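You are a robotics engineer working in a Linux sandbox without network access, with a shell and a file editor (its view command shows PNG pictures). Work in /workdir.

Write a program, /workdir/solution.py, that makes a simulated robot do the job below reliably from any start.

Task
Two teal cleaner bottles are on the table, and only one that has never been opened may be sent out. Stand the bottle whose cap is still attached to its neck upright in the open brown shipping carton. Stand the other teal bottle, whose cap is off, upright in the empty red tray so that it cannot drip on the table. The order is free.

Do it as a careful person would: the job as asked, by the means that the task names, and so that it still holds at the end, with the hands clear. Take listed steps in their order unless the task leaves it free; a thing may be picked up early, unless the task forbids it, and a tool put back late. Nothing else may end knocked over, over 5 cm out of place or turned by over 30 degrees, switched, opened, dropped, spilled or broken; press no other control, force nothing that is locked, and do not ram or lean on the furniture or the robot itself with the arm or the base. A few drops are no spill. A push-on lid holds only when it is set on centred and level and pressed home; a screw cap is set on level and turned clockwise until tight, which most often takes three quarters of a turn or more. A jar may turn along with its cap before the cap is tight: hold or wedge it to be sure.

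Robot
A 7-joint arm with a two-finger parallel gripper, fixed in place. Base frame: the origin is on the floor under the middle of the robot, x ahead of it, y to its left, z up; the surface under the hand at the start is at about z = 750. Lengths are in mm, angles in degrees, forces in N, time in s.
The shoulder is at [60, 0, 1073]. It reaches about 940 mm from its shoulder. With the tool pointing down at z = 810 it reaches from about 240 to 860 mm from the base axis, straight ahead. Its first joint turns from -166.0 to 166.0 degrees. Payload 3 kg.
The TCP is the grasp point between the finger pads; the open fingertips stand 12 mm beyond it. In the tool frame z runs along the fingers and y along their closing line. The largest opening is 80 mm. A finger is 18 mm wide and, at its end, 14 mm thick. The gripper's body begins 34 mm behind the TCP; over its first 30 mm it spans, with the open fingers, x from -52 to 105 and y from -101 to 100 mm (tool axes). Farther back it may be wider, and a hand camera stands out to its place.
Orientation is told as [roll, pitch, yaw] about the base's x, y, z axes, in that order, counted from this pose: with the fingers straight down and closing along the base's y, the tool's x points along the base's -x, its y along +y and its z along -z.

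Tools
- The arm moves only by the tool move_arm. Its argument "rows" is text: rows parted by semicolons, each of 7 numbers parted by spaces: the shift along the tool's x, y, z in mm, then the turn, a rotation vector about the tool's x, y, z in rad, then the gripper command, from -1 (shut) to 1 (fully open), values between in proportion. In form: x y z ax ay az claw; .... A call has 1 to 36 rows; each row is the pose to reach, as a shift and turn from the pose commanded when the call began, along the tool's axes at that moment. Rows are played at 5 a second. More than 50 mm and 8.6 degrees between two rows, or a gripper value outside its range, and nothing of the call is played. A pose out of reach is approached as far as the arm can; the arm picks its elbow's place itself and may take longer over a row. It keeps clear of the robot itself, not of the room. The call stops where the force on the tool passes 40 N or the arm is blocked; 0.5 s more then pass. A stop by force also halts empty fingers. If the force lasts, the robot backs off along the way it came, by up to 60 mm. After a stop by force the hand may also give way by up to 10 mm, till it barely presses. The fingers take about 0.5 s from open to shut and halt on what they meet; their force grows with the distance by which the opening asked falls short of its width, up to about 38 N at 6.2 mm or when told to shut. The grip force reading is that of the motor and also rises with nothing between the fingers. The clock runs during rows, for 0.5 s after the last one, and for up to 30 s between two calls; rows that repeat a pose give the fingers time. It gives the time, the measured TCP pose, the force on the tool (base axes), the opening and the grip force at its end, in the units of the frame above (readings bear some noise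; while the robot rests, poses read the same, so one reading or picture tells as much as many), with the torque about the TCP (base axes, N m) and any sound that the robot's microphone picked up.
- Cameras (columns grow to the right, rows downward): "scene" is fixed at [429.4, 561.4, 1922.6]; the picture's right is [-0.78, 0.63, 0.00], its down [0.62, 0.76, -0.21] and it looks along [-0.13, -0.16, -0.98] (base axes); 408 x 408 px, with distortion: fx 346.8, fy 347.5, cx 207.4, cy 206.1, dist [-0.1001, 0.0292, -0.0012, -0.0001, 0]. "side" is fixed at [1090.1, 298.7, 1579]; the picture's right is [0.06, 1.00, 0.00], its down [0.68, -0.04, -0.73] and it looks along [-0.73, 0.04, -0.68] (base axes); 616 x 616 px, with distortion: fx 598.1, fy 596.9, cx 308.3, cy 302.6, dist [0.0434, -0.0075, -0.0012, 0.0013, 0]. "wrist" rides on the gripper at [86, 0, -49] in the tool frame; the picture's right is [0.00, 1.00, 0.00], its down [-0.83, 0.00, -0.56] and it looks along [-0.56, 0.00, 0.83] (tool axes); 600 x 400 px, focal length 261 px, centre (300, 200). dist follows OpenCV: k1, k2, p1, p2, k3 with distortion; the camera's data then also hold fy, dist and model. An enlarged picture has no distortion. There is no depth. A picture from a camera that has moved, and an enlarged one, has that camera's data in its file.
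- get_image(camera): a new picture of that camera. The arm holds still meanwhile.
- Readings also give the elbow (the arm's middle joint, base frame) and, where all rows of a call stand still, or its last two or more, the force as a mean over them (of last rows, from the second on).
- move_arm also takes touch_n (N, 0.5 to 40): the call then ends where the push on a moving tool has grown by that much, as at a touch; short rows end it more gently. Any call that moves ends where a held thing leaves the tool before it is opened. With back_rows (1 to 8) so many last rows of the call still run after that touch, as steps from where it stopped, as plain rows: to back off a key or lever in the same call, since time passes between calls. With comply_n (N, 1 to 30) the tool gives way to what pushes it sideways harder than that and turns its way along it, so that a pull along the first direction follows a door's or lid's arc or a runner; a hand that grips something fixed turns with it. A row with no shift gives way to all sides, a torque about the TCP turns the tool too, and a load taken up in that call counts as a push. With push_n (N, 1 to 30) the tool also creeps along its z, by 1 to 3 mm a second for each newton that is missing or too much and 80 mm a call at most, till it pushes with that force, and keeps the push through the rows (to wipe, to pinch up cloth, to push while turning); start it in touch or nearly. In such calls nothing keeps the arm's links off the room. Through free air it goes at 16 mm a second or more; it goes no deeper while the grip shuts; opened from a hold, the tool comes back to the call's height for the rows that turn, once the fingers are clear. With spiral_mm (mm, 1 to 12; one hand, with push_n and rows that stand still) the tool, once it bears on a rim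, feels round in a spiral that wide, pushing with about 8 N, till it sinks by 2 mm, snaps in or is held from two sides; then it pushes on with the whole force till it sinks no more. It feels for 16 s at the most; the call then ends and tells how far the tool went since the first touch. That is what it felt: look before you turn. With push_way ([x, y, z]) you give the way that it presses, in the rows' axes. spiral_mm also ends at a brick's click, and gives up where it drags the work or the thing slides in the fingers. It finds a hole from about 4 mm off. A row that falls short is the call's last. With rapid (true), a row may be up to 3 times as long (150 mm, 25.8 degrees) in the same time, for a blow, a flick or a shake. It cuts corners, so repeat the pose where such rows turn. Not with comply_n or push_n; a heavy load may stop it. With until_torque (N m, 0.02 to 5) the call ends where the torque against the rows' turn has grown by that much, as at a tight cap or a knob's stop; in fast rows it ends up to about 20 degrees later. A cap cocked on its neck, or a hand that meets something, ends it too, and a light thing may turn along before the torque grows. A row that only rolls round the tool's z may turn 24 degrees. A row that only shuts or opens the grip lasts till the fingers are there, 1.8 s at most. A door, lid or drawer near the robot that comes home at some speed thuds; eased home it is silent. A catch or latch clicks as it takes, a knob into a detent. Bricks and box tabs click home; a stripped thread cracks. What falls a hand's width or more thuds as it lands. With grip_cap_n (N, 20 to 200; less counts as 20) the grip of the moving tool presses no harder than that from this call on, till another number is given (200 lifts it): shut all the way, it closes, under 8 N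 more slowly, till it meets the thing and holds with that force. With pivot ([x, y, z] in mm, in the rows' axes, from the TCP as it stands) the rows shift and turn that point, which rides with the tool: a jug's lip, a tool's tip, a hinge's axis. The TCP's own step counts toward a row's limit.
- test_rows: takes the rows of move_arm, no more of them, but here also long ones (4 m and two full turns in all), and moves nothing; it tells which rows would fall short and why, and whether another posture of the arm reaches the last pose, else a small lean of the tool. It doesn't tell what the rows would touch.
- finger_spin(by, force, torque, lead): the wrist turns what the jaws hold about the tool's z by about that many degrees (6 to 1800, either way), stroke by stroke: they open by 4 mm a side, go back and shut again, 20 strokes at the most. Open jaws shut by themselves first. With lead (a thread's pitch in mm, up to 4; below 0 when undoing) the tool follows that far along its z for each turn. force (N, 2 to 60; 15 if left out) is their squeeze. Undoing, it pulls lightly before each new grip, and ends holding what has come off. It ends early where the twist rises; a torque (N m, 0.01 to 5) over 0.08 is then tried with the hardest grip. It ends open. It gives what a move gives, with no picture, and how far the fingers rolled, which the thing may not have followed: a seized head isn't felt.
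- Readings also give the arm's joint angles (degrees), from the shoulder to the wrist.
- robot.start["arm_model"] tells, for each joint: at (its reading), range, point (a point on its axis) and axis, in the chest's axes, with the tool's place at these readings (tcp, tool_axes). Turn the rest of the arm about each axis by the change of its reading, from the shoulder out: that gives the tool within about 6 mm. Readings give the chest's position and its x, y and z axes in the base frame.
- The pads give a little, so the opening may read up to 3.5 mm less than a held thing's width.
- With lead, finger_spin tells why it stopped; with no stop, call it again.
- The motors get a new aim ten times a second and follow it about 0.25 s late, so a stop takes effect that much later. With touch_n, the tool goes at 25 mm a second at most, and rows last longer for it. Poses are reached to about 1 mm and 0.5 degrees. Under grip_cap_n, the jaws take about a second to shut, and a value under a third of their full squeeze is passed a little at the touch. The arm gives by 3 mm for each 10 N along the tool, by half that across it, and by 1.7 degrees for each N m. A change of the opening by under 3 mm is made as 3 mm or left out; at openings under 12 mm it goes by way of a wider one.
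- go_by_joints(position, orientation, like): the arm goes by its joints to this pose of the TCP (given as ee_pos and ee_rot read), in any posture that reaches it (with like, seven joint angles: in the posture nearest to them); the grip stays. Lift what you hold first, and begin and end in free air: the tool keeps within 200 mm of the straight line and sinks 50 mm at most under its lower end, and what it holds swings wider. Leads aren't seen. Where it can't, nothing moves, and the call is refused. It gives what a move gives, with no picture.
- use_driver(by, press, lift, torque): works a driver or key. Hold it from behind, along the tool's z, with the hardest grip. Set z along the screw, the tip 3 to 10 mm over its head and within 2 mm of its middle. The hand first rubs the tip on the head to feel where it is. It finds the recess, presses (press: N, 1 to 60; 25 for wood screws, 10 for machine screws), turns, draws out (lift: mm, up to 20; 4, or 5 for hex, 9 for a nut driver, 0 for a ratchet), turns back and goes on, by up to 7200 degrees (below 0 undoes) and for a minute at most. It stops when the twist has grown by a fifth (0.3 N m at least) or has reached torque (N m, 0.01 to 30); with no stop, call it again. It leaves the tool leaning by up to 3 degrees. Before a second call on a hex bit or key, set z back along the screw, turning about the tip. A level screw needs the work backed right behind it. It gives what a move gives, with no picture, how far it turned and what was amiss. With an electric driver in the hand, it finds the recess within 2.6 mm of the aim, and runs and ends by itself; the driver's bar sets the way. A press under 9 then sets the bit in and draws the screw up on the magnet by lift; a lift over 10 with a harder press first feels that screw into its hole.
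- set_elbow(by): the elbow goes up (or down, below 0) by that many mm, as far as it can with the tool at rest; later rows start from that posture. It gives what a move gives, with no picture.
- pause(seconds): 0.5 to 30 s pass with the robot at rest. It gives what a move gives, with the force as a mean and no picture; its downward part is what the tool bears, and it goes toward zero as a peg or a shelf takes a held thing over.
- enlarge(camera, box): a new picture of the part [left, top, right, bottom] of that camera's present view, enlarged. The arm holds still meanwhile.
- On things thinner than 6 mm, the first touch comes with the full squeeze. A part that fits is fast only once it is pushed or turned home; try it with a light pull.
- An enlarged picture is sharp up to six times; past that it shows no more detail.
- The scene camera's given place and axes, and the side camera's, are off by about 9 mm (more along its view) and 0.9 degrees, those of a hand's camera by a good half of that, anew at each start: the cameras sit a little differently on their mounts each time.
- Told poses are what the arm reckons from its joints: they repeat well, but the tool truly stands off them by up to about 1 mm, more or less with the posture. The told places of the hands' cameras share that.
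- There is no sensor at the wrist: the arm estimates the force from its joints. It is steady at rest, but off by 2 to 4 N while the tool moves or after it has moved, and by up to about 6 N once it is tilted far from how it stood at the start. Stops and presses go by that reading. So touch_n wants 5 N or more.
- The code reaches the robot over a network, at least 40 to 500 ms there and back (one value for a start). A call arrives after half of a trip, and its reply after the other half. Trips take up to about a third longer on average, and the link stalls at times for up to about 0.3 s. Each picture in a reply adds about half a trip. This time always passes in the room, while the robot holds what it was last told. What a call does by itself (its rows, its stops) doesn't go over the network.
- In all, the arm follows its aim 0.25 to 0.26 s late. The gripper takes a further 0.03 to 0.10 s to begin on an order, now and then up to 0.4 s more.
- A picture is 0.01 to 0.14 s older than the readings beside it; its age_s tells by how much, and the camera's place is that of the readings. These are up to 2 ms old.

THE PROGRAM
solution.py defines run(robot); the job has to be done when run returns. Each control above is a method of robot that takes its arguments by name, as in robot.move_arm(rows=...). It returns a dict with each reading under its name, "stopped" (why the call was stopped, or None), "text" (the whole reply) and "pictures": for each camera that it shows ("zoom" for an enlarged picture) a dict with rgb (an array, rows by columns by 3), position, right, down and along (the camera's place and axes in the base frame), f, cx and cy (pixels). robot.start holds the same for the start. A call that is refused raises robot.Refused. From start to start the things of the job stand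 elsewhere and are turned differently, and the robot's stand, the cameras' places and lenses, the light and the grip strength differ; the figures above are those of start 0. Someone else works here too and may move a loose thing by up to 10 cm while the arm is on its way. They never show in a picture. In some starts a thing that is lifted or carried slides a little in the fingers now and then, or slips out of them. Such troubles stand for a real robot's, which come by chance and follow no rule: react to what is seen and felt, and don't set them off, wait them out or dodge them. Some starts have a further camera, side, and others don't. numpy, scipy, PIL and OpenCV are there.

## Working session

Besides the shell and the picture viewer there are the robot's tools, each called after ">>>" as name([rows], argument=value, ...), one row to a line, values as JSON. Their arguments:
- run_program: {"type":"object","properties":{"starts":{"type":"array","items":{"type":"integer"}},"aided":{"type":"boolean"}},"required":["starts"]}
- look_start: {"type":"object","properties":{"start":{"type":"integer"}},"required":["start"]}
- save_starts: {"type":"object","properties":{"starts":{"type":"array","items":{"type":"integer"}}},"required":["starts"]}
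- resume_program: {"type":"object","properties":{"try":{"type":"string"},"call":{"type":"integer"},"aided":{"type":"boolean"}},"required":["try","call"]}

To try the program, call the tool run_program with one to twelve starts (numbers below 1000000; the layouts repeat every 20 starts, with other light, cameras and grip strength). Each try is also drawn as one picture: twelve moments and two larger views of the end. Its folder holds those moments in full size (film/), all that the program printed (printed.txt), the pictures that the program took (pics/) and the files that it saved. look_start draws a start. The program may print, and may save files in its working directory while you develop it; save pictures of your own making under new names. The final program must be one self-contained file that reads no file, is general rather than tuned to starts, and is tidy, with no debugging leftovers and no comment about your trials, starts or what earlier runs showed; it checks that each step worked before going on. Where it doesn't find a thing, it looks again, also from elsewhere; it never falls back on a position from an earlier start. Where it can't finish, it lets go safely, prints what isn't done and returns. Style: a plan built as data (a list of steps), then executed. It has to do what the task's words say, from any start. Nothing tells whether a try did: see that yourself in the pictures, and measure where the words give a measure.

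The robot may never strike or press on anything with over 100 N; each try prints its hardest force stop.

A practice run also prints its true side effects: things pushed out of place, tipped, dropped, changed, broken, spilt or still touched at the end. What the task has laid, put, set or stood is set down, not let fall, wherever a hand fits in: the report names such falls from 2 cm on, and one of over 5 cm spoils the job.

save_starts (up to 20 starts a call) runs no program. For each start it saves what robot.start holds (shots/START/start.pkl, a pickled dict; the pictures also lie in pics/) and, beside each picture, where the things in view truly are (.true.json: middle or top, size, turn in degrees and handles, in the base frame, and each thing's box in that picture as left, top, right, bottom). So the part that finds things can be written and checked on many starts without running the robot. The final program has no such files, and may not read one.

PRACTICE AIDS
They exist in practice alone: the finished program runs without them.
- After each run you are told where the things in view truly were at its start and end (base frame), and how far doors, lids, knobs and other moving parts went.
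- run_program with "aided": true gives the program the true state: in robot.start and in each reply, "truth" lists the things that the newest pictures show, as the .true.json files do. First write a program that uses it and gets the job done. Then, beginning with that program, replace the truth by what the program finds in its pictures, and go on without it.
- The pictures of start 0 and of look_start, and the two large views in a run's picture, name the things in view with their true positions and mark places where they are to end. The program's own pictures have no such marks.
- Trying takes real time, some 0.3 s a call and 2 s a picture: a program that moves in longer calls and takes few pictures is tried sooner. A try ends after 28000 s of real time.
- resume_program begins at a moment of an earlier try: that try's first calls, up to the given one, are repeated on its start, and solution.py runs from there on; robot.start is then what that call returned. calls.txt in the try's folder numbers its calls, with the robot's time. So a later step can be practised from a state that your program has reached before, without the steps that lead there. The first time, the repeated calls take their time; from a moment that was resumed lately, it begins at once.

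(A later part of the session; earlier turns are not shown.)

>>> resume_program(try="runs/029_start11", call=76)

```text
start 11: the program ran to its end; ended at 354 s after 120 calls; force stops 0; side effects: floor cleaner tipped; picture: runs/070_start11/film.png
truly, at the start (base frame, mm): cleaner bottle middle [274.0, 548.0, 874.0], turned -151.0 degrees; shipping carton top [640.0, 161.0, 752.0], turned -27.0 degrees; cleaner bottle middle [354.0, 479.0, 874.0], turned 64.0 degrees; outgoing post tray top [124.0, 670.0, 752.0], turned 46.0 degrees; lid middle [274.0, 548.0, 989.0], turned -151.0 degrees; shipping carton back flap middle [689.0, 255.0, 891.0], turned to 115.0 degrees (shut 0.0, open 130.0); shipping carton front flap middle [591.0, 66.0, 891.0], turned to 115.0 degrees (shut 0.0, open 130.0); shipping carton middle [640.0, 161.0, 800.0], turned -27.0 degrees; paper roll middle [474.0, 622.0, 778.0], turned -135.0 degrees; report middle [629.0, 516.0, 760.0], turned -133.0 degrees; report middle [629.0, 516.0, 753.0], turned -135.0 degrees
truly, at the end (base frame, mm): cleaner bottle middle [639.0, 161.0, 877.0], turned 156.0 degrees; shipping carton top [640.0, 161.0, 752.0], turned -27.0 degrees; cleaner bottle middle [333.0, 501.0, 781.0], turned -142.0 degrees; outgoing post tray top [124.0, 670.0, 752.0], turned 46.0 degrees; paper roll middle [474.0, 622.0, 778.0], turned -135.0 degrees; lid middle [318.0, 672.0, 762.0], turned -135.0 degrees; staple strip middle [417.0, 686.0, 755.0], turned -45.0 degrees; outgoing post tray middle [124.0, 670.0, 775.0], turned -44.0 degrees; lid middle [639.0, 161.0, 992.0], turned 156.0 degrees; report middle [629.0, 516.0, 760.0], turned -133.0 degrees; report middle [629.0, 516.0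, 753.0], turned -135.0 degrees
truly, parts that move: shipping carton back flap turns from 0 (shut) to 130 (open) degrees: 115 at the start, 115 to 115 on the way, 115 at the end; shipping carton front flap turns from 0 (shut) to 130 (open) degrees: 115 at the start, 115 to 115 on the way, 115 at the end; adding machine total key slides from 0 (shut) to 3 (open) mm: -0 at the start, -0 to -0 on the way, -0 at the end; adding machine zero key slides from 0 (shut) to 3 (open) mm: -0 at the start, -0 to -0 on the way, -0 at the end; adding machine one key slides from 0 (shut) to 3 (open) mm: -0 at the start, -0 to -0 on the way, -0 at the end
locate: the open bottle has fallen over
grasp_fallen: the neck of the fallen open bottle cannot be reached
locate: the open bottle has fallen over
locate: the arm fell short of its aim
locate: the arm fell short of its aim
locate: the arm fell short of its aim
locate: the arm fell short of its aim
locate: the arm fell short of its aim
locate: the arm fell short of its aim
locate: the arm fell short of its aim
locate: the arm fell short of its aim
locate: the arm fell short of its aim
locate: the arm fell short of its aim
locate: the arm fell short of its aim
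confirm: the arm fell short of its aim
locate: the arm fell short of its aim
locate: the arm fell short of its aim
locate: the arm fell short of its aim
locate: the arm fell short of its aim
locate: the arm fell short of its aim
locate: the arm fell short of its aim
locate: the arm fell short of its aim
locate: the arm fell short of its aim
locate: the arm fell short of its aim
locate: the arm fell short of its aim
locate: the arm fell short of its aim
locate: the arm fell short of its aim
locate: the arm fell short of its aim
Not done: the open bottle does not stand in the red tray.
Not done: the capped bottle does not stand in the brown carton.
```

```bash
cd /workdir/runs; grep -vE "^(capped|open) bottle|^brown|^red|upright" 070_start11/log.txt | cut -c1-150 | sed -n '/has fallen/,/== let_go/p' | grep -vE "w (79|80)\.[0-9] [0-9]+ +$" | head -60
```

```text
!! the open bottle has fallen over
== grasp_fallen ['open bottle', 'red tray']
fallen grip [ 592.  359.  792. -241.  -20.] -20.5 532 [ 377.  449.  994. -218. -108.]
!! the neck of the fallen open bottle cannot be reached
== pull_clear ['open bottle', 'red tray']
pull? [-54.  27.   0.] 5.1
fallen grip [ 538.  386.  792. -246.    5.] -1.7 539 [ 324.  476.  994. -218.  -83.]
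  test 17 would fall short: row 16, 17 (row 16: the arm would meet the robot's body; short by 49.0 mm and 21.0 degrees; 
fallen grip [ 538.  386.  792. -246.    5.] -2.9 539 [ 326.  475.  994. -144.  -83.]
  test 19 every row is in reach
fallen grip [ 554.  378.  792. -244.    0.] -2.5 539 [ 340.  468.  994. -218.  -88.]
  test 17 would fall short: row 16, 17 (row 16: the arm would meet the robot's body; short by 63.0 mm and 28.0 degrees; 
fallen grip [ 554.  378.  792. -244.    0.] -3.7 539 [ 342.  467.  994. -144.  -88.]
  test 19 would fall short: row 17, 18, 19 (row 17: joint 5 at its end (1 is at the shoulder); short by 5.0 mm and 2.0 d
fallen grip [ 554.  378.  792. -244.    0.] -4.7 539 [343. 468. 994. -87. -88.]
  test 21 would fall short: row 20, 21 (row 20: joint 5, 6 at its end (1 is at the shoulder); short by 20.0 mm and 18.0 
fallen grip [ 554.  378.  792. -244.    0.] -15.3 539 [343. 470. 994. -32. -88.]
pull? [-33.  50.   0.] 5.2
fallen grip [ 559.  409.  792. -246.    0.] -2.1 562 [ 344.  499.  994. -218.  -88.]
  test 17 would fall short: row 16, 17 (row 16: the arm would meet the robot's body; short by 42.0 mm and 19.0 degrees; 
fallen grip [ 559.  409.  792. -246.    0.] -3.3 562 [ 346.  498.  994. -144.  -88.]
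  test 19 would fall short: row 17, 18, 19 (row 17: joint 5 at its end (1 is at the shoulder); short by 4.0 mm and 2.0 d
fallen grip [ 559.  409.  792. -246.    0.] -4.2 562 [348. 499. 994. -87. -88.]
  test 21 would fall short: row 20, 21 (row 20: joint 5, 6 at its end (1 is at the shoulder); short by 22.0 mm and 20.0 
fallen grip [559. 409. 792. -66.  25.] -14.4 537 [344. 501. 994. -93. 113.]
pull? [-4. 60.  0.] 5.4
fallen grip [ 588.  419.  792. -245.   -5.] -6.8 584 [ 374.  509.  994. -218.  -93.]
pull? [27. 54.  0.] 5.7
fallen grip [ 618.  413.  792. -243.   10.] -16.9 628 [ 404.  503.  994. -218.  -78.]
pull? [-89.  45.   0.] 5.7
fallen grip [ 502.  404.  792. -249.   15.] -1.3 537 [ 288.  494.  994. -218.  -73.]
  test 17 would fall short: row 16, 17 (row 16: the arm would meet the robot's body; short by 39.0 mm and 18.0 degrees; 
fallen grip [502. 404. 792. -69.   0.] -2.0 516 [288. 495. 994. -93.  88.]
  test 8 every row is in reach
fallen grip [ 529.  390.  792. -246.   10.] -1.3 542 [ 315.  480.  994. -218.  -78.]
  test 17 would fall short: row 16, 17 (row 16: the arm would meet the robot's body; short by 40.0 mm and 18.0 degrees; 
fallen grip [ 529.  390.  792. -246.   10.] -2.5 542 [ 317.  479.  994. -144.  -78.]
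  test 19 every row is in reach
press [456. 427. 827. -55.   0.] 4.0
   228.0 [455.7, 427.6, 1099.6, -55.2, 0.0] F [-0.1, -0.7, 1.4] w 0.0 3  
   231.2 [456.2, 426.6, 851.6, -55.1, -0.0] F [-1.2, 0.9, 2.3] w 0.0 11  
   234.7 [456.4, 428.0, 823.5, -55.2, 0.0] F [-0.5, 0.1, 1.8] w 0.0 15 stopped in row 13: the force on the tool changed by as much as was ask 
   241.0 [367.6, 471.6, 823.1, -55.1, 0.3] F [2.0, -1.1, 6.9] w 0.0 27  
   242.7 [366.7, 471.5, 920.9, -55.0, 0.2] F [-0.3, 0.3, 0.0] w 0.0 4  
== locate ['open bottle', 'red tray']
fallen [412. 457. 789.] 90 -20 1.35
!! the open bottle has fallen over
== grasp_fallen ['open bottle', 'red tray']
fallen grip [ 513.  420.  791. -243.   15.] -1.2 562 [ 298.  510. 1002. -216.  -75.]
  test 17 would fall short: row 16, 17 (row 16: the arm would meet the robot's body; short by 26.0 mm and 12.0 degrees; 
fallen grip [ 513.  420.  791. -243.   15.] -2.4 562 [ 300.  509. 1002. -142.  -75.]
  test 19 every row is in reach
fallen [414. 456. 787.] 90 -20 1.11
fallen grip [ 516.  420.  789. -242.   15.] -1.2 563 [ 300.  509.  999. -216.  -75.]
  test 6 would fall short: row 5, 6 (row 5: the arm would meet the robot's body; short by 27.0 mm and 9.0 degrees; anot
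fallen grip [ 516.  420.  789. -242.   15.] -2.4 563 [ 302.  508.  999. -142.  -75.]
  test 9 every row is in reach
fallen [415. 458. 789.] 94 -19 1.04
fallen grip [ 516.  423.  784. -242.   15.] -1.7 567 [ 299.  511. 1010. -216.  -79.]
  test 7 would fall short: row 6, 7 (row 6: the arm would meet the robot's body; short by 38.0 mm and 13.0 degrees; no 
```

```bash
cd /workdir/runs; grep -vE "^(capped|open) bottle|^brown|^red|upright" 070_start11/log.txt | cut -c1-260 | sed -n '/== stand_up/,$p' | head -24; grep -n "" 070_start11/calls.txt | sed -n '150,160p' | head -3; ls 070_start11/film
```

```text
== stand_up ['open bottle', 'red tray']
   310.9 [319.3, 493.5, 1000.9, -150.2, -75.7] F [-4.1, 1.0, -0.8] w 34.2 36  
   313.1 [300.4, 509.9, 1010.5, -141.8, -78.9] F [-2.4, -0.6, -2.5] w 34.2 6  
   316.8 [300.8, 510.1, 975.9, -142.1, -79.2] F [-3.6, 0.7, 0.1] w 34.2 15 stopped in row 14: the force on the tool changed by as much as was ask 
== let_go ['open bottle', 'red tray']
   318.7 [300.9, 509.9, 976.1, -142.1, -78.7] F [-3.2, 0.9, 0.5] w 40.3 4  
   320.2 [300.9, 509.8, 976.1, -142.1, -78.7] F [-3.2, 1.1, 0.2] w 80.1 2  
let go [-10.1   1.2   5. ] 0.21
   323.0 [316.0, 443.2, 989.6, -141.5, -78.7] F [-3.8, 0.0, 0.1] w 80.1 6  
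== locate ['open bottle', 'red tray']
   325.4 [315.9, 442.6, 1050.2, -141.8, -44.5] F [-2.6, 0.7, 0.9] w 80.1 7  
   326.6 [315.3, 443.1, 1058.5, -142.1, -40.6] F [-1.3, -0.5, 0.9] w 80.1 7  ['out of reach, approached as far as the arm can: row 1 (row 1: joint 5, 6, 7 at its end (1 is at the shoulder); short by 5.0 mm and 2.0 degrees)']
!! the arm fell short of its aim
== locate ['open bottle', 'red tray']
   327.7 [314.1, 442.7, 1059.5, -142.7, -40.0] F [-1.8, -0.1, 1.6] w 80.1 7  ['out of reach, approached as far as the arm can: row 1 (row 1: joint 5, 6, 7 at its end (1 is at the shoulder); short by 11.0 mm and 5.0 degrees)']
!! the arm fell short of its aim
== locate ['open bottle', 'red tray']
   328.8 [314.3, 442.7, 1059.4, -142.7, -40.0] F [-1.6, -0.1, 1.6] w 80.1 7  ['out of reach, approached as far as the arm can: row 1 (row 1: joint 5, 6, 7 at its end (1 is at the shoulder); short by 12.0 mm and 5.0 degrees)']
!! the arm fell short of its aim
== locate ['open bottle', 'red tray']
   329.9 [314.1, 442.6, 1059.5, -142.6, -40.1] F [-1.6, 0.3, 1.0] w 80.1 7  ['out of reach, approached as far as the arm can: row 1 (row 1: joint 5, 6, 7 at its end (1 is at the shoulder); short by 12.0 mm and 5.0 degrees)']
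!! the arm fell short of its aim
== locate ['open bottle', 'red tray']
   331.0 [314.2, 442.7, 1059.4, -142.6, -40.1] F [-1.5, 0.4, 1.0] w 80.1 7  ['out of reach, approached as far as the arm can: row 1 (row 1: joint 5, 6, 7 at its end (1 is at the shoulder); short by 12.0 mm and 5.0 degrees)']
150:150 279.6 s move_arm
151:151 281.5 s move_arm
152:152 281.9 s get_image
00_135s.png
01_155s.png
02_165s.png
03_188s.png
04_198s.png
05_221s.png
06_235s.png
07_262s.png
08_278s.png
09_311s.png
10_328s.png
11_354s.png
```

View /workdir/runs/070_start11/film.png

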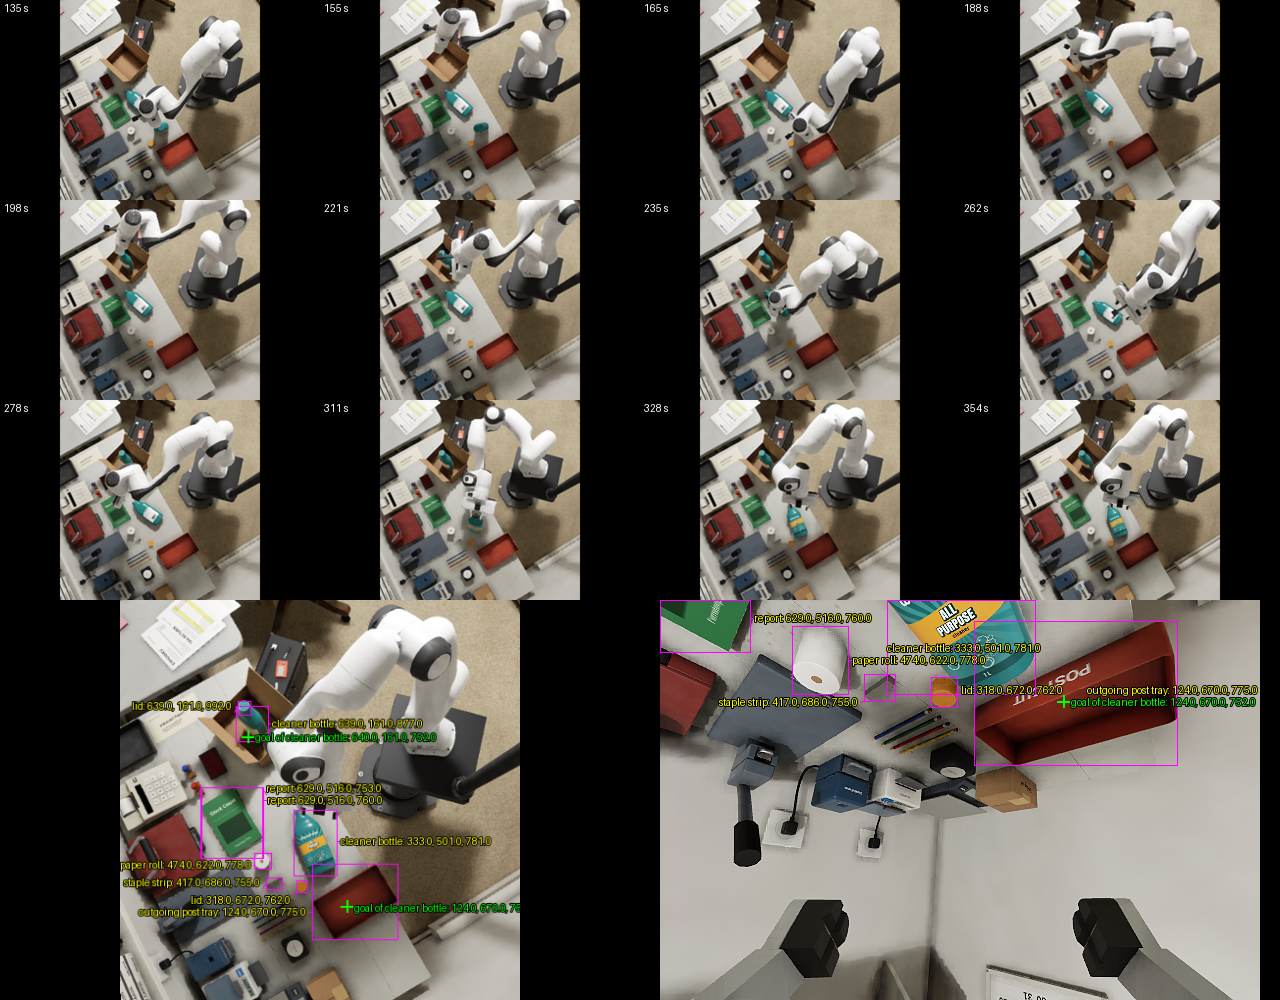

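```bash
cd /workdir/dev; wc -l part1.py part2.py part1_v59.py part2_v59.py; cat build.sh; cat part1.py
```

```text
   503 part1.py
   644 part2.py
   493 part1_v59.py
   569 part2_v59.py
  2209 total
#!/bin/bash
cd /workdir/dev
if [ "$1" = final ]; then cat part1.py part2.py | grep -v '#DEV' > ../solution.py; else cat part1.py part2.py $1 > ../solution.py; fi
cat part1.py part2.py > sol.py
python3 -c "import ast;ast.parse(open('../solution.py').read())"
"""Stand the capped teal bottle in the brown carton and the open one in the red tray.

The things are found by fitting their shapes to pictures of the hand camera, whose mount is
first measured on the finger pads. Each bottle is taken by its neck, carried low, set down by
touch and checked. Lengths are in mm, angles in degrees, all in the robot's base frame.
"""
from collections import namedtuple

import cv2
import numpy as np
from scipy.spatial.transform import Rotation

TABLE = 750.0
SHOULDER = np.array([60.0, 0.0, 1073.0])
X, Y, UP = np.eye(3)
CELL = 6.0
GRID = np.dstack(np.meshgrid(np.arange(-600, 1100, CELL), np.arange(-1050, 1050, CELL)))
IN_REACH = np.abs(np.linalg.norm(GRID - SHOULDER[:2], axis=2) - 640) < 340

ON_TABLE = np.diag([4.0, 4, 0, 0, 0, 12])[[0, 1, 5]]
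FREELY = np.diag([4.0, 4, 4, 3, 3, 8])

Pose = namedtuple("Pose", "origin axes")
Fit = namedtuple("Fit", "pose in_view on_edges in_colour")
LOG = open("log.txt", "w")  #DEV
def note(*a): print(*a, file=LOG, flush=True)  #DEV


class Setback(Exception):
    """A step did not have the effect that it should have."""


class DeadEnd(Setback):
    """A setback that trying again will hardly cure."""


class Fallen(Setback):
    """A bottle was found lying or leaning."""


class Blocked(Setback):
    """The hand has no room at the neck of a fallen bottle."""


# ---------------------------------------------------------------- geometry

def turn(axis, degrees):
    return Rotation.from_rotvec(np.radians(degrees) * np.asarray(axis, float)).as_matrix()


def unit(v):
    return v / (np.linalg.norm(v, axis=-1, keepdims=True) + 1e-9)


def ramp(x, zero, one):
    return np.clip((x - zero) / (one - zero), 0, 1)


def azimuth(v):
    return np.degrees(np.arctan2(v[1], v[0]))


def wrapped(degrees):
    return (degrees + 180) % 360 - 180


def bearing(point):
    return azimuth(point[:2] - SHOULDER[:2])


def radius(point):
    return np.linalg.norm(point[:2] - SHOULDER[:2])


def polar(r, angle, z):
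    return np.r_[SHOULDER[:2] + r * turn(UP, angle)[:2, 0], z]


def apart(a, b):
    return np.linalg.norm(a[..., :2] - b[..., :2], axis=-1)


def standing(x, y, yaw):
    return Pose(np.array([x, y, TABLE]), turn(UP, yaw))


def tipped(heading, angle):
    """The pose of a bottle that has tipped this far over its broad side, with its shoulder over the origin."""
    axes = turn(UP, heading - 90) @ turn(X, -angle)
    return Pose(np.r_[-180 * axes[:2, 2], TABLE + 30 * np.sin(np.radians(angle))], axes)


def to_base(pose, points):
    return pose.origin + points @ pose.axes.T


def to_local(pose, points):
    return (points - pose.origin) @ pose.axes


def lean(pose):
    return np.degrees(np.arccos(np.clip(pose.axes[2, 2], -1, 1)))


def nudged(pose, change, about):
    """The pose turned about one of its own points by change[3:], then shifted by change[:3]."""
    axes = turn(change[3:], 1) @ pose.axes
    return Pose(to_base(pose, about) + change[:3] - axes @ about, axes)


def along_lines(polylines, spacing):
    """Evenly spaced points on these polylines, and the direction of the line at each."""
    points, tangents = [], []
    for corners in map(np.array, polylines):
        for a, b in zip(corners[:-1], corners[1:]):
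            n = max(2, int(np.linalg.norm(b - a) / spacing))
            points.append(a + np.outer(np.arange(n) + 0.5, b - a) / n)
            tangents.append(np.tile(unit(b - a), (n, 1)))
    return np.vstack(points), np.vstack(tangents)


def lattice(*ranges):
    return np.stack(np.meshgrid(*ranges, indexing="ij"), -1).reshape(-1, len(ranges)).astype(float)


def climb(score, x, steps, levels):
    """Pattern search for the highest score; each row of steps is one way to vary x."""
    x, steps = np.array(x, float), np.array(steps, float)
    steps = np.diag(steps) if steps.ndim == 1 else steps
    best = score(x)
    for _ in range(levels):
        for _ in range(15):
            before = x
            for step in steps:
                for trial in (x + step, x - step):
                    value = score(trial)
                    if value > best:
                        x, best = trial, value
                        break
            if x is before:
                break
            value = score(2 * x - before)
            if value > best:
                x, best = 2 * x - before, value
        steps = steps / 2
    return x, best


# ---------------------------------------------------------------- pictures

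def blur(image, sigma):
    return cv2.GaussianBlur(image, (0, 0), sigma)


def read(image, uv):
    """The image's values at these pixel positions; zero outside of it."""
    where = np.clip(uv, -99, 9999).astype(np.float32).reshape(-1, uv.shape[-2], 2) - 0.5
    return cv2.remap(image, where, None, cv2.INTER_LINEAR).reshape(uv.shape[:-1] + image.shape[2:])


def doubled(way):
    """Code for the direction of a line, to be multiplied with an edge map."""
    x, y = way[..., 0], way[..., 1]
    return np.stack([y * y - x * x, -2 * x * y], -1)


def edge_map(rgb):
    """Strength and direction of the edges, evened out for the local contrast."""
    dx, dy = (cv2.Sobel(rgb, cv2.CV_32F, *order, scale=1 / 8) for order in ((1, 0), (0, 1)))
    xx, yy, xy = (dx * dx).sum(2), (dy * dy).sum(2), (dx * dy).sum(2)
    size = np.sqrt(xx + yy) + 1e-3
    return np.dstack([xx - yy, 2 * xy]) / (size * (2 * blur(size, 3) + 5))[..., None]


class View:
    """One picture with its camera, split into layers of colours and edges."""

    def __init__(self, picture, on_hand, mount=np.zeros(4)):
        self.picture = picture
        rgb = blur(picture["rgb"].astype(np.float32), 0.6)
        r, g, b = cv2.split(rgb)
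        hue, saturation, value = cv2.split(cv2.cvtColor(rgb, cv2.COLOR_RGB2HSV))
        hue = (hue + 90) % 360 - 90
        cyan = np.minimum(g, b) - r - 0.8 * np.maximum(b - g, 0) - 0.35 * np.maximum(g - b, 0)
        seen = np.pad(np.ones_like(value[4:-4, 4:-4]), 4)
        if on_hand:
            seen[260:, :230] = seen[260:, -230:] = 0
        self.layers = {
            "rgb": rgb,
            "value": value,
            "seen": seen,
            "edges": edge_map(rgb),
            "teal": ramp(cyan / (g + 12), 0.12, 0.32),
            "red": ramp(hue, -2, 4) * ramp(hue, 21, 15) * ramp(saturation, 0.45, 0.6),
            "brown": ramp(hue, 13, 19) * ramp(hue, 44, 36) * ramp(saturation, 0.2, 0.33),
            "bare": ramp(saturation, 0.32, 0.22) * ramp(value, 40, 70),
        }
        self.blurred = {}
        self.remount(mount)

    def remount(self, mount):
        """Correct the camera's told place by a shift in its own axes and a roll."""
        told = np.array([self.picture[key] for key in ("right", "down", "along")], float).T
        self.camera = Pose(self.picture["position"] + told @ mount[:3], told @ turn(UP, mount[3]))

    def project(self, points):
        lens = self.picture
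        local = to_local(self.camera, points)
        depth = np.maximum(local[..., 2], 1)
        x, y = local[..., 0] / depth, local[..., 1] / depth
        if "dist" in lens:
            k1, k2, p1, p2, k3 = lens["dist"]
            rr = np.minimum(x * x + y * y, 1)
            k = 1 + rr * (k1 + rr * (k2 + rr * k3))
            x, y = (x * k + 2 * p1 * x * y + p2 * (rr + 2 * x * x),
                    y * k + 2 * p2 * x * y + p1 * (rr + 2 * y * y))
        return np.stack([lens["f"] * x + lens["cx"], lens.get("fy", lens["f"]) * y + lens["cy"]], -1)

    def layer(self, name, sigma=0):
        if not sigma:
            return self.layers[name]
        if (name, sigma) not in self.blurred:
            self.blurred[name, sigma] = blur(self.layers[name], sigma)
        return self.blurred[name, sigma]

    def at(self, name, points, sigma=0):
        return read(self.layer(name, sigma), self.project(points))

    def hide(self, points):
        """From now on, leave out the part of the picture that these points span."""
        outline = cv2.convexHull(self.project(points).astype(np.int32))
        for name in ("seen", "teal", "edges"):
            cv2.fillConvexPoly(self.layers[name], outline, 0)
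        self.blurred = {}

    def unhidden(self, points):
        return self.at("seen", points) * (1 - self.at("teal", points))

    def edges_along(self, points, tangents, sigma):
        uv = self.project(points)
        way = unit(self.project(points + tangents) - uv)
        return (read(self.layer("edges", sigma), uv) * doubled(way)).sum(-1)


def from_above(views, name, z):
    """Map of a layer on the level plane at z: the mean over the views that show each cell."""
    points = np.dstack([GRID, np.full(GRID.shape[:2], z)])
    total, count = 0, 0
    for view in views:
        seen = view.at("seen", points)[..., None]
        found = edge_map(view.at("rgb", points)) if name == "edges" else view.at(name, points)[..., None]
        total, count = total + seen * found, count + seen
    return np.squeeze(total / np.maximum(count, 1))


def cell_of(points):
    return (points[..., :2] - GRID[0, 0]) / CELL + 0.5


def correlate(image, offsets, weights):
    """For each cell of a map, the weighted mean of its values at these offsets (mm)."""
    cells = np.round(offsets[:, :2] / CELL).astype(int)
    half = np.abs(cells).max()
    kernel = np.zeros((2 * half + 1, 2 * half + 1), np.float32)
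    np.add.at(kernel, (cells[:, 1] + half, cells[:, 0] + half), weights / len(cells))
    return cv2.filter2D(image, -1, kernel, borderType=cv2.BORDER_CONSTANT)


def measure_mount(views, hand):
    """How the hand camera sits, from the outline of the open jaws' black pads.

    hand is the hand's pose in the last view. Returns the mount and the contrast along the outline.
    """
    pad = [(9.1, 42, 8), (9.1, 49.5, 8), (10, 49, -7), (-8.6, 48.8, -7), (-8.6, 43, -7)]
    points, tangents = along_lines([pad, [(x, -y, z) for x, y, z in pad[::-1]]], 1.5)
    points, tangents = to_base(hand, points), tangents @ hand.axes.T
    shade = np.mean([np.log((np.minimum(view.layer("value"), 130) + 20) / 150) for view in views], 0)
    view = views[-1]

    def contrast(image, shifted, gap):
        uv = view.project(shifted)
        out = unit(view.project(shifted + tangents) - uv)[..., ::-1] * [gap, -gap]
        return (read(image, uv + out) - read(image, uv - out)).mean(-1)

    def score(mount):
        view.remount(mount)
        return contrast(shade, points, 2)

    view.remount(np.zeros(4))
    shifts = lattice(np.arange(-21, 22, 1.5), np.arange(-21, 22, 1.5), np.arange(-30, 31, 2))
    coarse = contrast(blur(shade, 2), points - (shifts @ view.camera.axes.T)[:, None], 4)
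    shade = blur(shade, 1)
    return climb(score, np.r_[shifts[coarse.argmax()], 0], [1, 1, 1, 0.3], 4)


# ---------------------------------------------------------------- the things

class Container:
    """An open box of one colour, known by its half length and width, its height and its flaps."""

    def __init__(self, name, colour, length, width, height, flap=None):
        self.name, self.colour, self.height = name, colour, height
        self.least_on_edges = 0.35 if flap else 0.43  # a flap may stand at another angle
        self.inside = np.array([length - 5, width - 5])
        corners = np.array([(1, 1), (-1, 1), (-1, -1), (1, -1), (1, 1)]) * [length, width]
        edges = [np.c_[corners, np.full(5, height)]]
        self.level_edges = {height: along_lines(edges, CELL)}
        walls = [np.c_[corners, np.full(5, z)] for z in np.linspace(10, height, 4)]
        for side in (1, -1) if flap else ():
            hinge = np.array([(-length, side * width, height), (length, side * width, height)])
            out = np.array([0, side * flap[0], flap[1]])
            edges.append([hinge[0], hinge[0] + out, hinge[1] + out, hinge[1]])
            walls += [hinge + share * out for share in (0.25, 0.5, 0.75, 1)]
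        if flap:
            self.level_edges[height + flap[1]] = along_lines([edge[1:3] for edge in edges[1:]], CELL)
        self.edges = along_lines(edges, 8)
        self.walls = along_lines(walls, 10)[0]
        self.opening = lattice(np.linspace(-1, 1, 11), np.linspace(-1, 1, 7), [1]) * np.r_[self.inside - 6, height]

    def search(self, views):
        """The likeliest pose anywhere in reach."""
        colour = from_above(views, self.colour, TABLE + self.height)
        maps = {z: cv2.split(blur(from_above(views, "edges", TABLE + z), 1)) for z in self.level_edges}
        found = []
        for yaw in range(0, 180, 4):
            back = turn(UP, -yaw)
            score = 0
            for z, (points, tangents) in self.level_edges.items():
                for image, weights in zip(maps[z], doubled(tangents @ back).T):
                    score = score + correlate(image, points @ back, weights)
            score = (score + 0.2) * correlate(colour, self.opening @ back, 1.0) * IN_REACH
            found.append((score.max(), *GRID.reshape(-1, 2)[score.argmax()], yaw))
        return standing(*max(found)[1:]) if max(found)[0] > 0.1 else None

    def fit(self, views, lead):
        """The best pose near the lead, with the shares of it that are in view, on edges and in colour."""
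        def score(x, sigma):
            trial = standing(*x)
            points, tangents = to_base(trial, self.edges[0]), self.edges[1] @ trial.axes.T
            return sum(weight @ view.edges_along(points, tangents, sigma) for weight, view in zip(free, views))

        free = [view.unhidden(to_base(lead, self.edges[0])) for view in views]
        x = np.r_[lead.origin[:2], azimuth(lead.axes[:, 0])]
        x, _ = climb(lambda x: score(x, 2.5), x, [3, 3, 1.5], 1)
        x, total = climb(lambda x: score(x, 1), x, [1.5, 1.5, 0.8], 2)
        opening = to_base(standing(*x), self.opening)
        shown = [view.unhidden(opening) for view in views]
        coloured = sum(weight @ view.at(self.colour, opening) for weight, view in zip(shown, views))
        note(self.name, np.round(x), np.round((np.max(free, 0).mean(), total / (np.sum(free) + 1), coloured / (np.sum(shown) + 1)), 2))  #DEV
        return Fit(standing(*x), np.max(free, 0).mean(), total / (np.sum(free) + 1), coloured / (np.sum(shown) + 1))

    def confirm(self, views, lead):
        """The best pose near the lead, or None if the views don't bear it out."""
        fit = self.fit(views, lead)
        good = fit.in_view > 0.5 and fit.on_edges > self.least_on_edges and fit.in_colour > 0.7
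        return fit.pose if good else None

    def room(self, pose, points):
        """The least level distance from these points to the walls; negative if one is outside."""
        return (self.inside - np.abs(to_local(pose, points)[..., :2])).min()


class Bottle:
    """A bottle made of rings: height, the two half widths, and how square the ring is."""

    BODY = [(0, 47, 28, 2.6), (10, 49.5, 30.2, 2.6), (45, 49.5, 30.2, 2.6), (80, 49.5, 30.2, 2.6),
            (115, 49.5, 30.2, 2.6), (150, 49.5, 30.2, 2.6), (161, 48.8, 29.9, 2.6), (172, 46, 28.6, 2.5),
            (185, 38, 25.4, 2.4), (200, 28.6, 22.3, 2.2), (212, 23, 20, 2), (224, 18.3, 18, 2)]

    def __init__(self, name, capped, top_rings):
        self.name, self.capped = name, capped
        z, a, b, n = np.array(self.BODY + [(z, r, r, 2) for z, r in top_rings]).T[..., None]
        angles = np.radians(np.arange(0, 360, 10))
        c, s = np.cos(angles), np.sin(angles)
        scale = (np.abs(c) ** n + np.abs(s) ** n) ** (-1 / n)
        self.rings = np.dstack([a * scale * c, b * scale * s, z + 0 * angles])
        self.around = (np.roll(self.rings, -1, 1) - np.roll(self.rings, 1, 1)) / 2
        self.normals = unit(np.cross(self.around, np.gradient(self.rings, axis=0)))
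        self.top, self.neck_width = z[-1, 0], 2 * a[-2, 0]
        self.walls = np.vstack([self.rings[:, ::2].reshape(-1, 3), self.rings[-1, ::2] + (251 - self.top) * UP])
        self.core = (self.rings[4::2, ::6] * [0.55, 0.8, 1]).reshape(-1, 3)

    def outline(self, eye):
        """Points where lines of sight from the eye graze the surface, with their normals."""
        both = np.dstack([self.rings, self.normals])
        facing = ((eye - self.rings) * self.normals).sum(2)
        found = []
        for a, b, p, q in ((facing, np.roll(facing, 1, 1), both, np.roll(both, 1, 1)),
                           (facing[1:], facing[:-1], both[1:], both[:-1])):
            cut = a * b < 0
            found.append(p[cut] + (q[cut] - p[cut]) * (a[cut] / (a[cut] - b[cut]))[:, None])
        return np.hsplit(np.vstack(found), 2)

    def match(self, views, pose, sigma):
        """How well the outline and the top rim lie on teal-backed edges."""
        total, count = 0, 0
        for view in views:
            points, normals = self.outline(to_local(pose, view.camera.origin))
            if not len(points):
                continue
            uv = view.project(to_base(pose, points))
            out = unit(view.project(to_base(pose, points + normals)) - uv)
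            teal, gap = view.layer("teal", sigma), (2 + sigma) * out
            step = read(teal, uv - gap) - read(teal, uv + gap)
            edge = -(read(view.layer("edges", sigma), uv) * doubled(out)).sum(1)
            rim = view.edges_along(to_base(pose, self.rings[-1]), unit(self.around[-1]) @ pose.axes.T, sigma)
            total += (edge + 0.5 * step).mean() + rim.mean()
            count += read(view.layer("seen"), uv).mean()
        return total / max(count, 1)

    def refine(self, views, pose, ways, about=120 * UP):
        """The best pose that these ways of moving reach from this one, and its match."""
        change = np.zeros(6)
        for sigma, size, levels in ((3, 1, 2), (1, 0.4, 3)):
            change, value = climb(lambda c: self.match(views, nudged(pose, c, about), sigma),
                                  change, size * ways, levels)
        return nudged(pose, change, about), value

    def best_fit(self, views, starts, ways, about=120 * UP):
        return max((self.refine(views, start, ways, about) for start in starts), key=lambda fit: fit[1])

    def filled(self, views, points):
        """The share of these points that the views show as teal."""
        seen = sum(view.at("seen", points).mean(-1) for view in views)
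        teal = sum((view.at("seen", points) * view.at("teal", points, 1)).mean(-1) for view in views)
        return teal / np.maximum(seen, 0.8)

    def mouth_shade(self, views, pose):
        """Brightness of the top over that of the shoulder (an open mouth is dark); nan if it is out of view."""
        top = to_base(pose, self.rings[-1] * [0.6, 0.6, 1])
        shoulder = to_base(pose, self.rings[9])
        ratios = [np.median(view.at("value", top)) / (np.percentile(view.at("value", shoulder), 70) + 1)
                  for view in views if view.at("seen", top).min() > 0.5]
        return np.median(ratios) if ratios else np.nan

    def is_it(self, views, pose, value):
        """Whether this fit is good, and the top is what this bottle's top should be."""
        note(self.name, np.round(pose.origin, 1), round(azimuth(pose.axes[:, 0])), round(lean(pose), 1), "match %.2f cap %.2f" % (value, cap_evidence(views, pose) if value > 0.78 else 9))  #DEV
        return value > 0.78 and cap_evidence(views, pose) * (1 if self.capped else -1) > 0

    def search(self, views):
        """Where this bottle most likely stands upright in the views, or None."""
        spots = GRID[IN_REACH & (from_above(views, "teal", TABLE + 190) > 0.3)][:30000]
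        if not len(spots):
            return None
        fill = self.filled(views, np.c_[spots, np.full(len(spots), TABLE)][:, None] + self.core)
        fits = []
        while len(fits) < 10 and fill.max() > 0.55:
            spot = spots[fill.argmax()]
            fill[apart(spots, spot) < 18] = 0
            rough = [climb(lambda x: self.match(views, standing(*x), 4), [*spot, yaw], [6, 6, 20], 1)
                     for yaw in (0, 60, 120)]
            fits.append(self.refine(views, standing(*max(rough, key=lambda fit: fit[1])[0]), ON_TABLE))
            fill[apart(spots, fits[-1][0].origin) < 30] = 0
        fits.sort(key=lambda fit: -fit[1])
        sure = [pose for pose, value in fits if self.is_it(views, pose, value)]
        top_unseen = [pose for pose, value in fits if value > 1 and np.isnan(self.mouth_shade(views, pose))]
        return next(iter(sure + top_unseen), None)

    def fallen_leads(self, views):
        """The likeliest poses in which a bottle may lie or lean in the views."""
        teal = np.maximum(from_above(views, "teal", TABLE + 50), from_above(views, "teal", TABLE + 150))
        spots = GRID[::2, ::2][(teal > 0.2)[::2, ::2]][:10000]
        if not len(spots):
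            return []
        shifts, leads = np.c_[spots, np.zeros(len(spots))], []
        unlabelled = (self.rings[[1, 6, 8, 9, 10, -2], ::6] * [0.8, 0.8, 1]).reshape(-1, 3)
        for heading, angle in lattice(np.arange(0, 360, 12), [30, 50, 70, 88]):
            pose = tipped(heading, angle)
            fill = self.filled(views, shifts[:, None] + to_base(pose, unlabelled))
            for shift in shifts[np.argsort(-fill)[:3]]:
                leads.append(Pose(pose.origin + shift, pose.axes))
        return sorted(leads, key=lambda lead: -self.match(views, lead, 4))[:8]

    def confirm_fallen(self, views, leads):
        """The best pose near these leads, or None unless the views show a bottle lying or leaning there."""
        if not leads:
            return None
        pose, value = self.best_fit(views, leads, FREELY)
        note("fallen", np.round(to_base(pose, 124 * UP)), round(lean(pose)), round(azimuth(pose.axes[:, 2])), round(value, 2))  #DEV
        upright = [standing(*to_base(pose, z * UP)[:2], azimuth(pose.axes[:, 0])) for z in (120, 220)]
        note("  upright", round(self.best_fit(views, upright, ON_TABLE)[1], 2))  #DEV
        if lean(pose) < 8 or value < max(0.7, self.best_fit(views, upright, ON_TABLE)[1]):
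            return None
        return Pose(pose.origin + max(TABLE - to_base(pose, self.rings)[..., 2].min(), 0) * UP, pose.axes)

    def confirm(self, views, pose):
        """The best upright pose near this one, or None if the views don't bear it out."""
        pose, value = self.refine(views, standing(*pose.origin[:2], azimuth(pose.axes[:, 0])), ON_TABLE)
        return pose if self.is_it(views, pose, value) else None


def cap_evidence(views, pose):
    """Above zero if the bottle that stands here has a cap, by its outline and the shade of its top."""
    with_cap = CAPPED.refine(views, pose, ON_TABLE)[1]
    pose, without_cap = OPEN.refine(views, pose, ON_TABLE)
    return with_cap - without_cap + OPEN.mouth_shade(views, pose) - 0.4


CARTON = Container("brown carton", "brown", 119, 89, 100, flap=(38, 81))
TRAY = Container("red tray", "red", 130, 75, 50)
CAPPED = Bottle("capped bottle", True, [(228, 17.5), (229, 19.2), (236, 19.2), (243, 19.2), (250, 19.1), (252, 18.3)])
OPEN = Bottle("open bottle", False, [(230, 17), (235, 16.9)])
```

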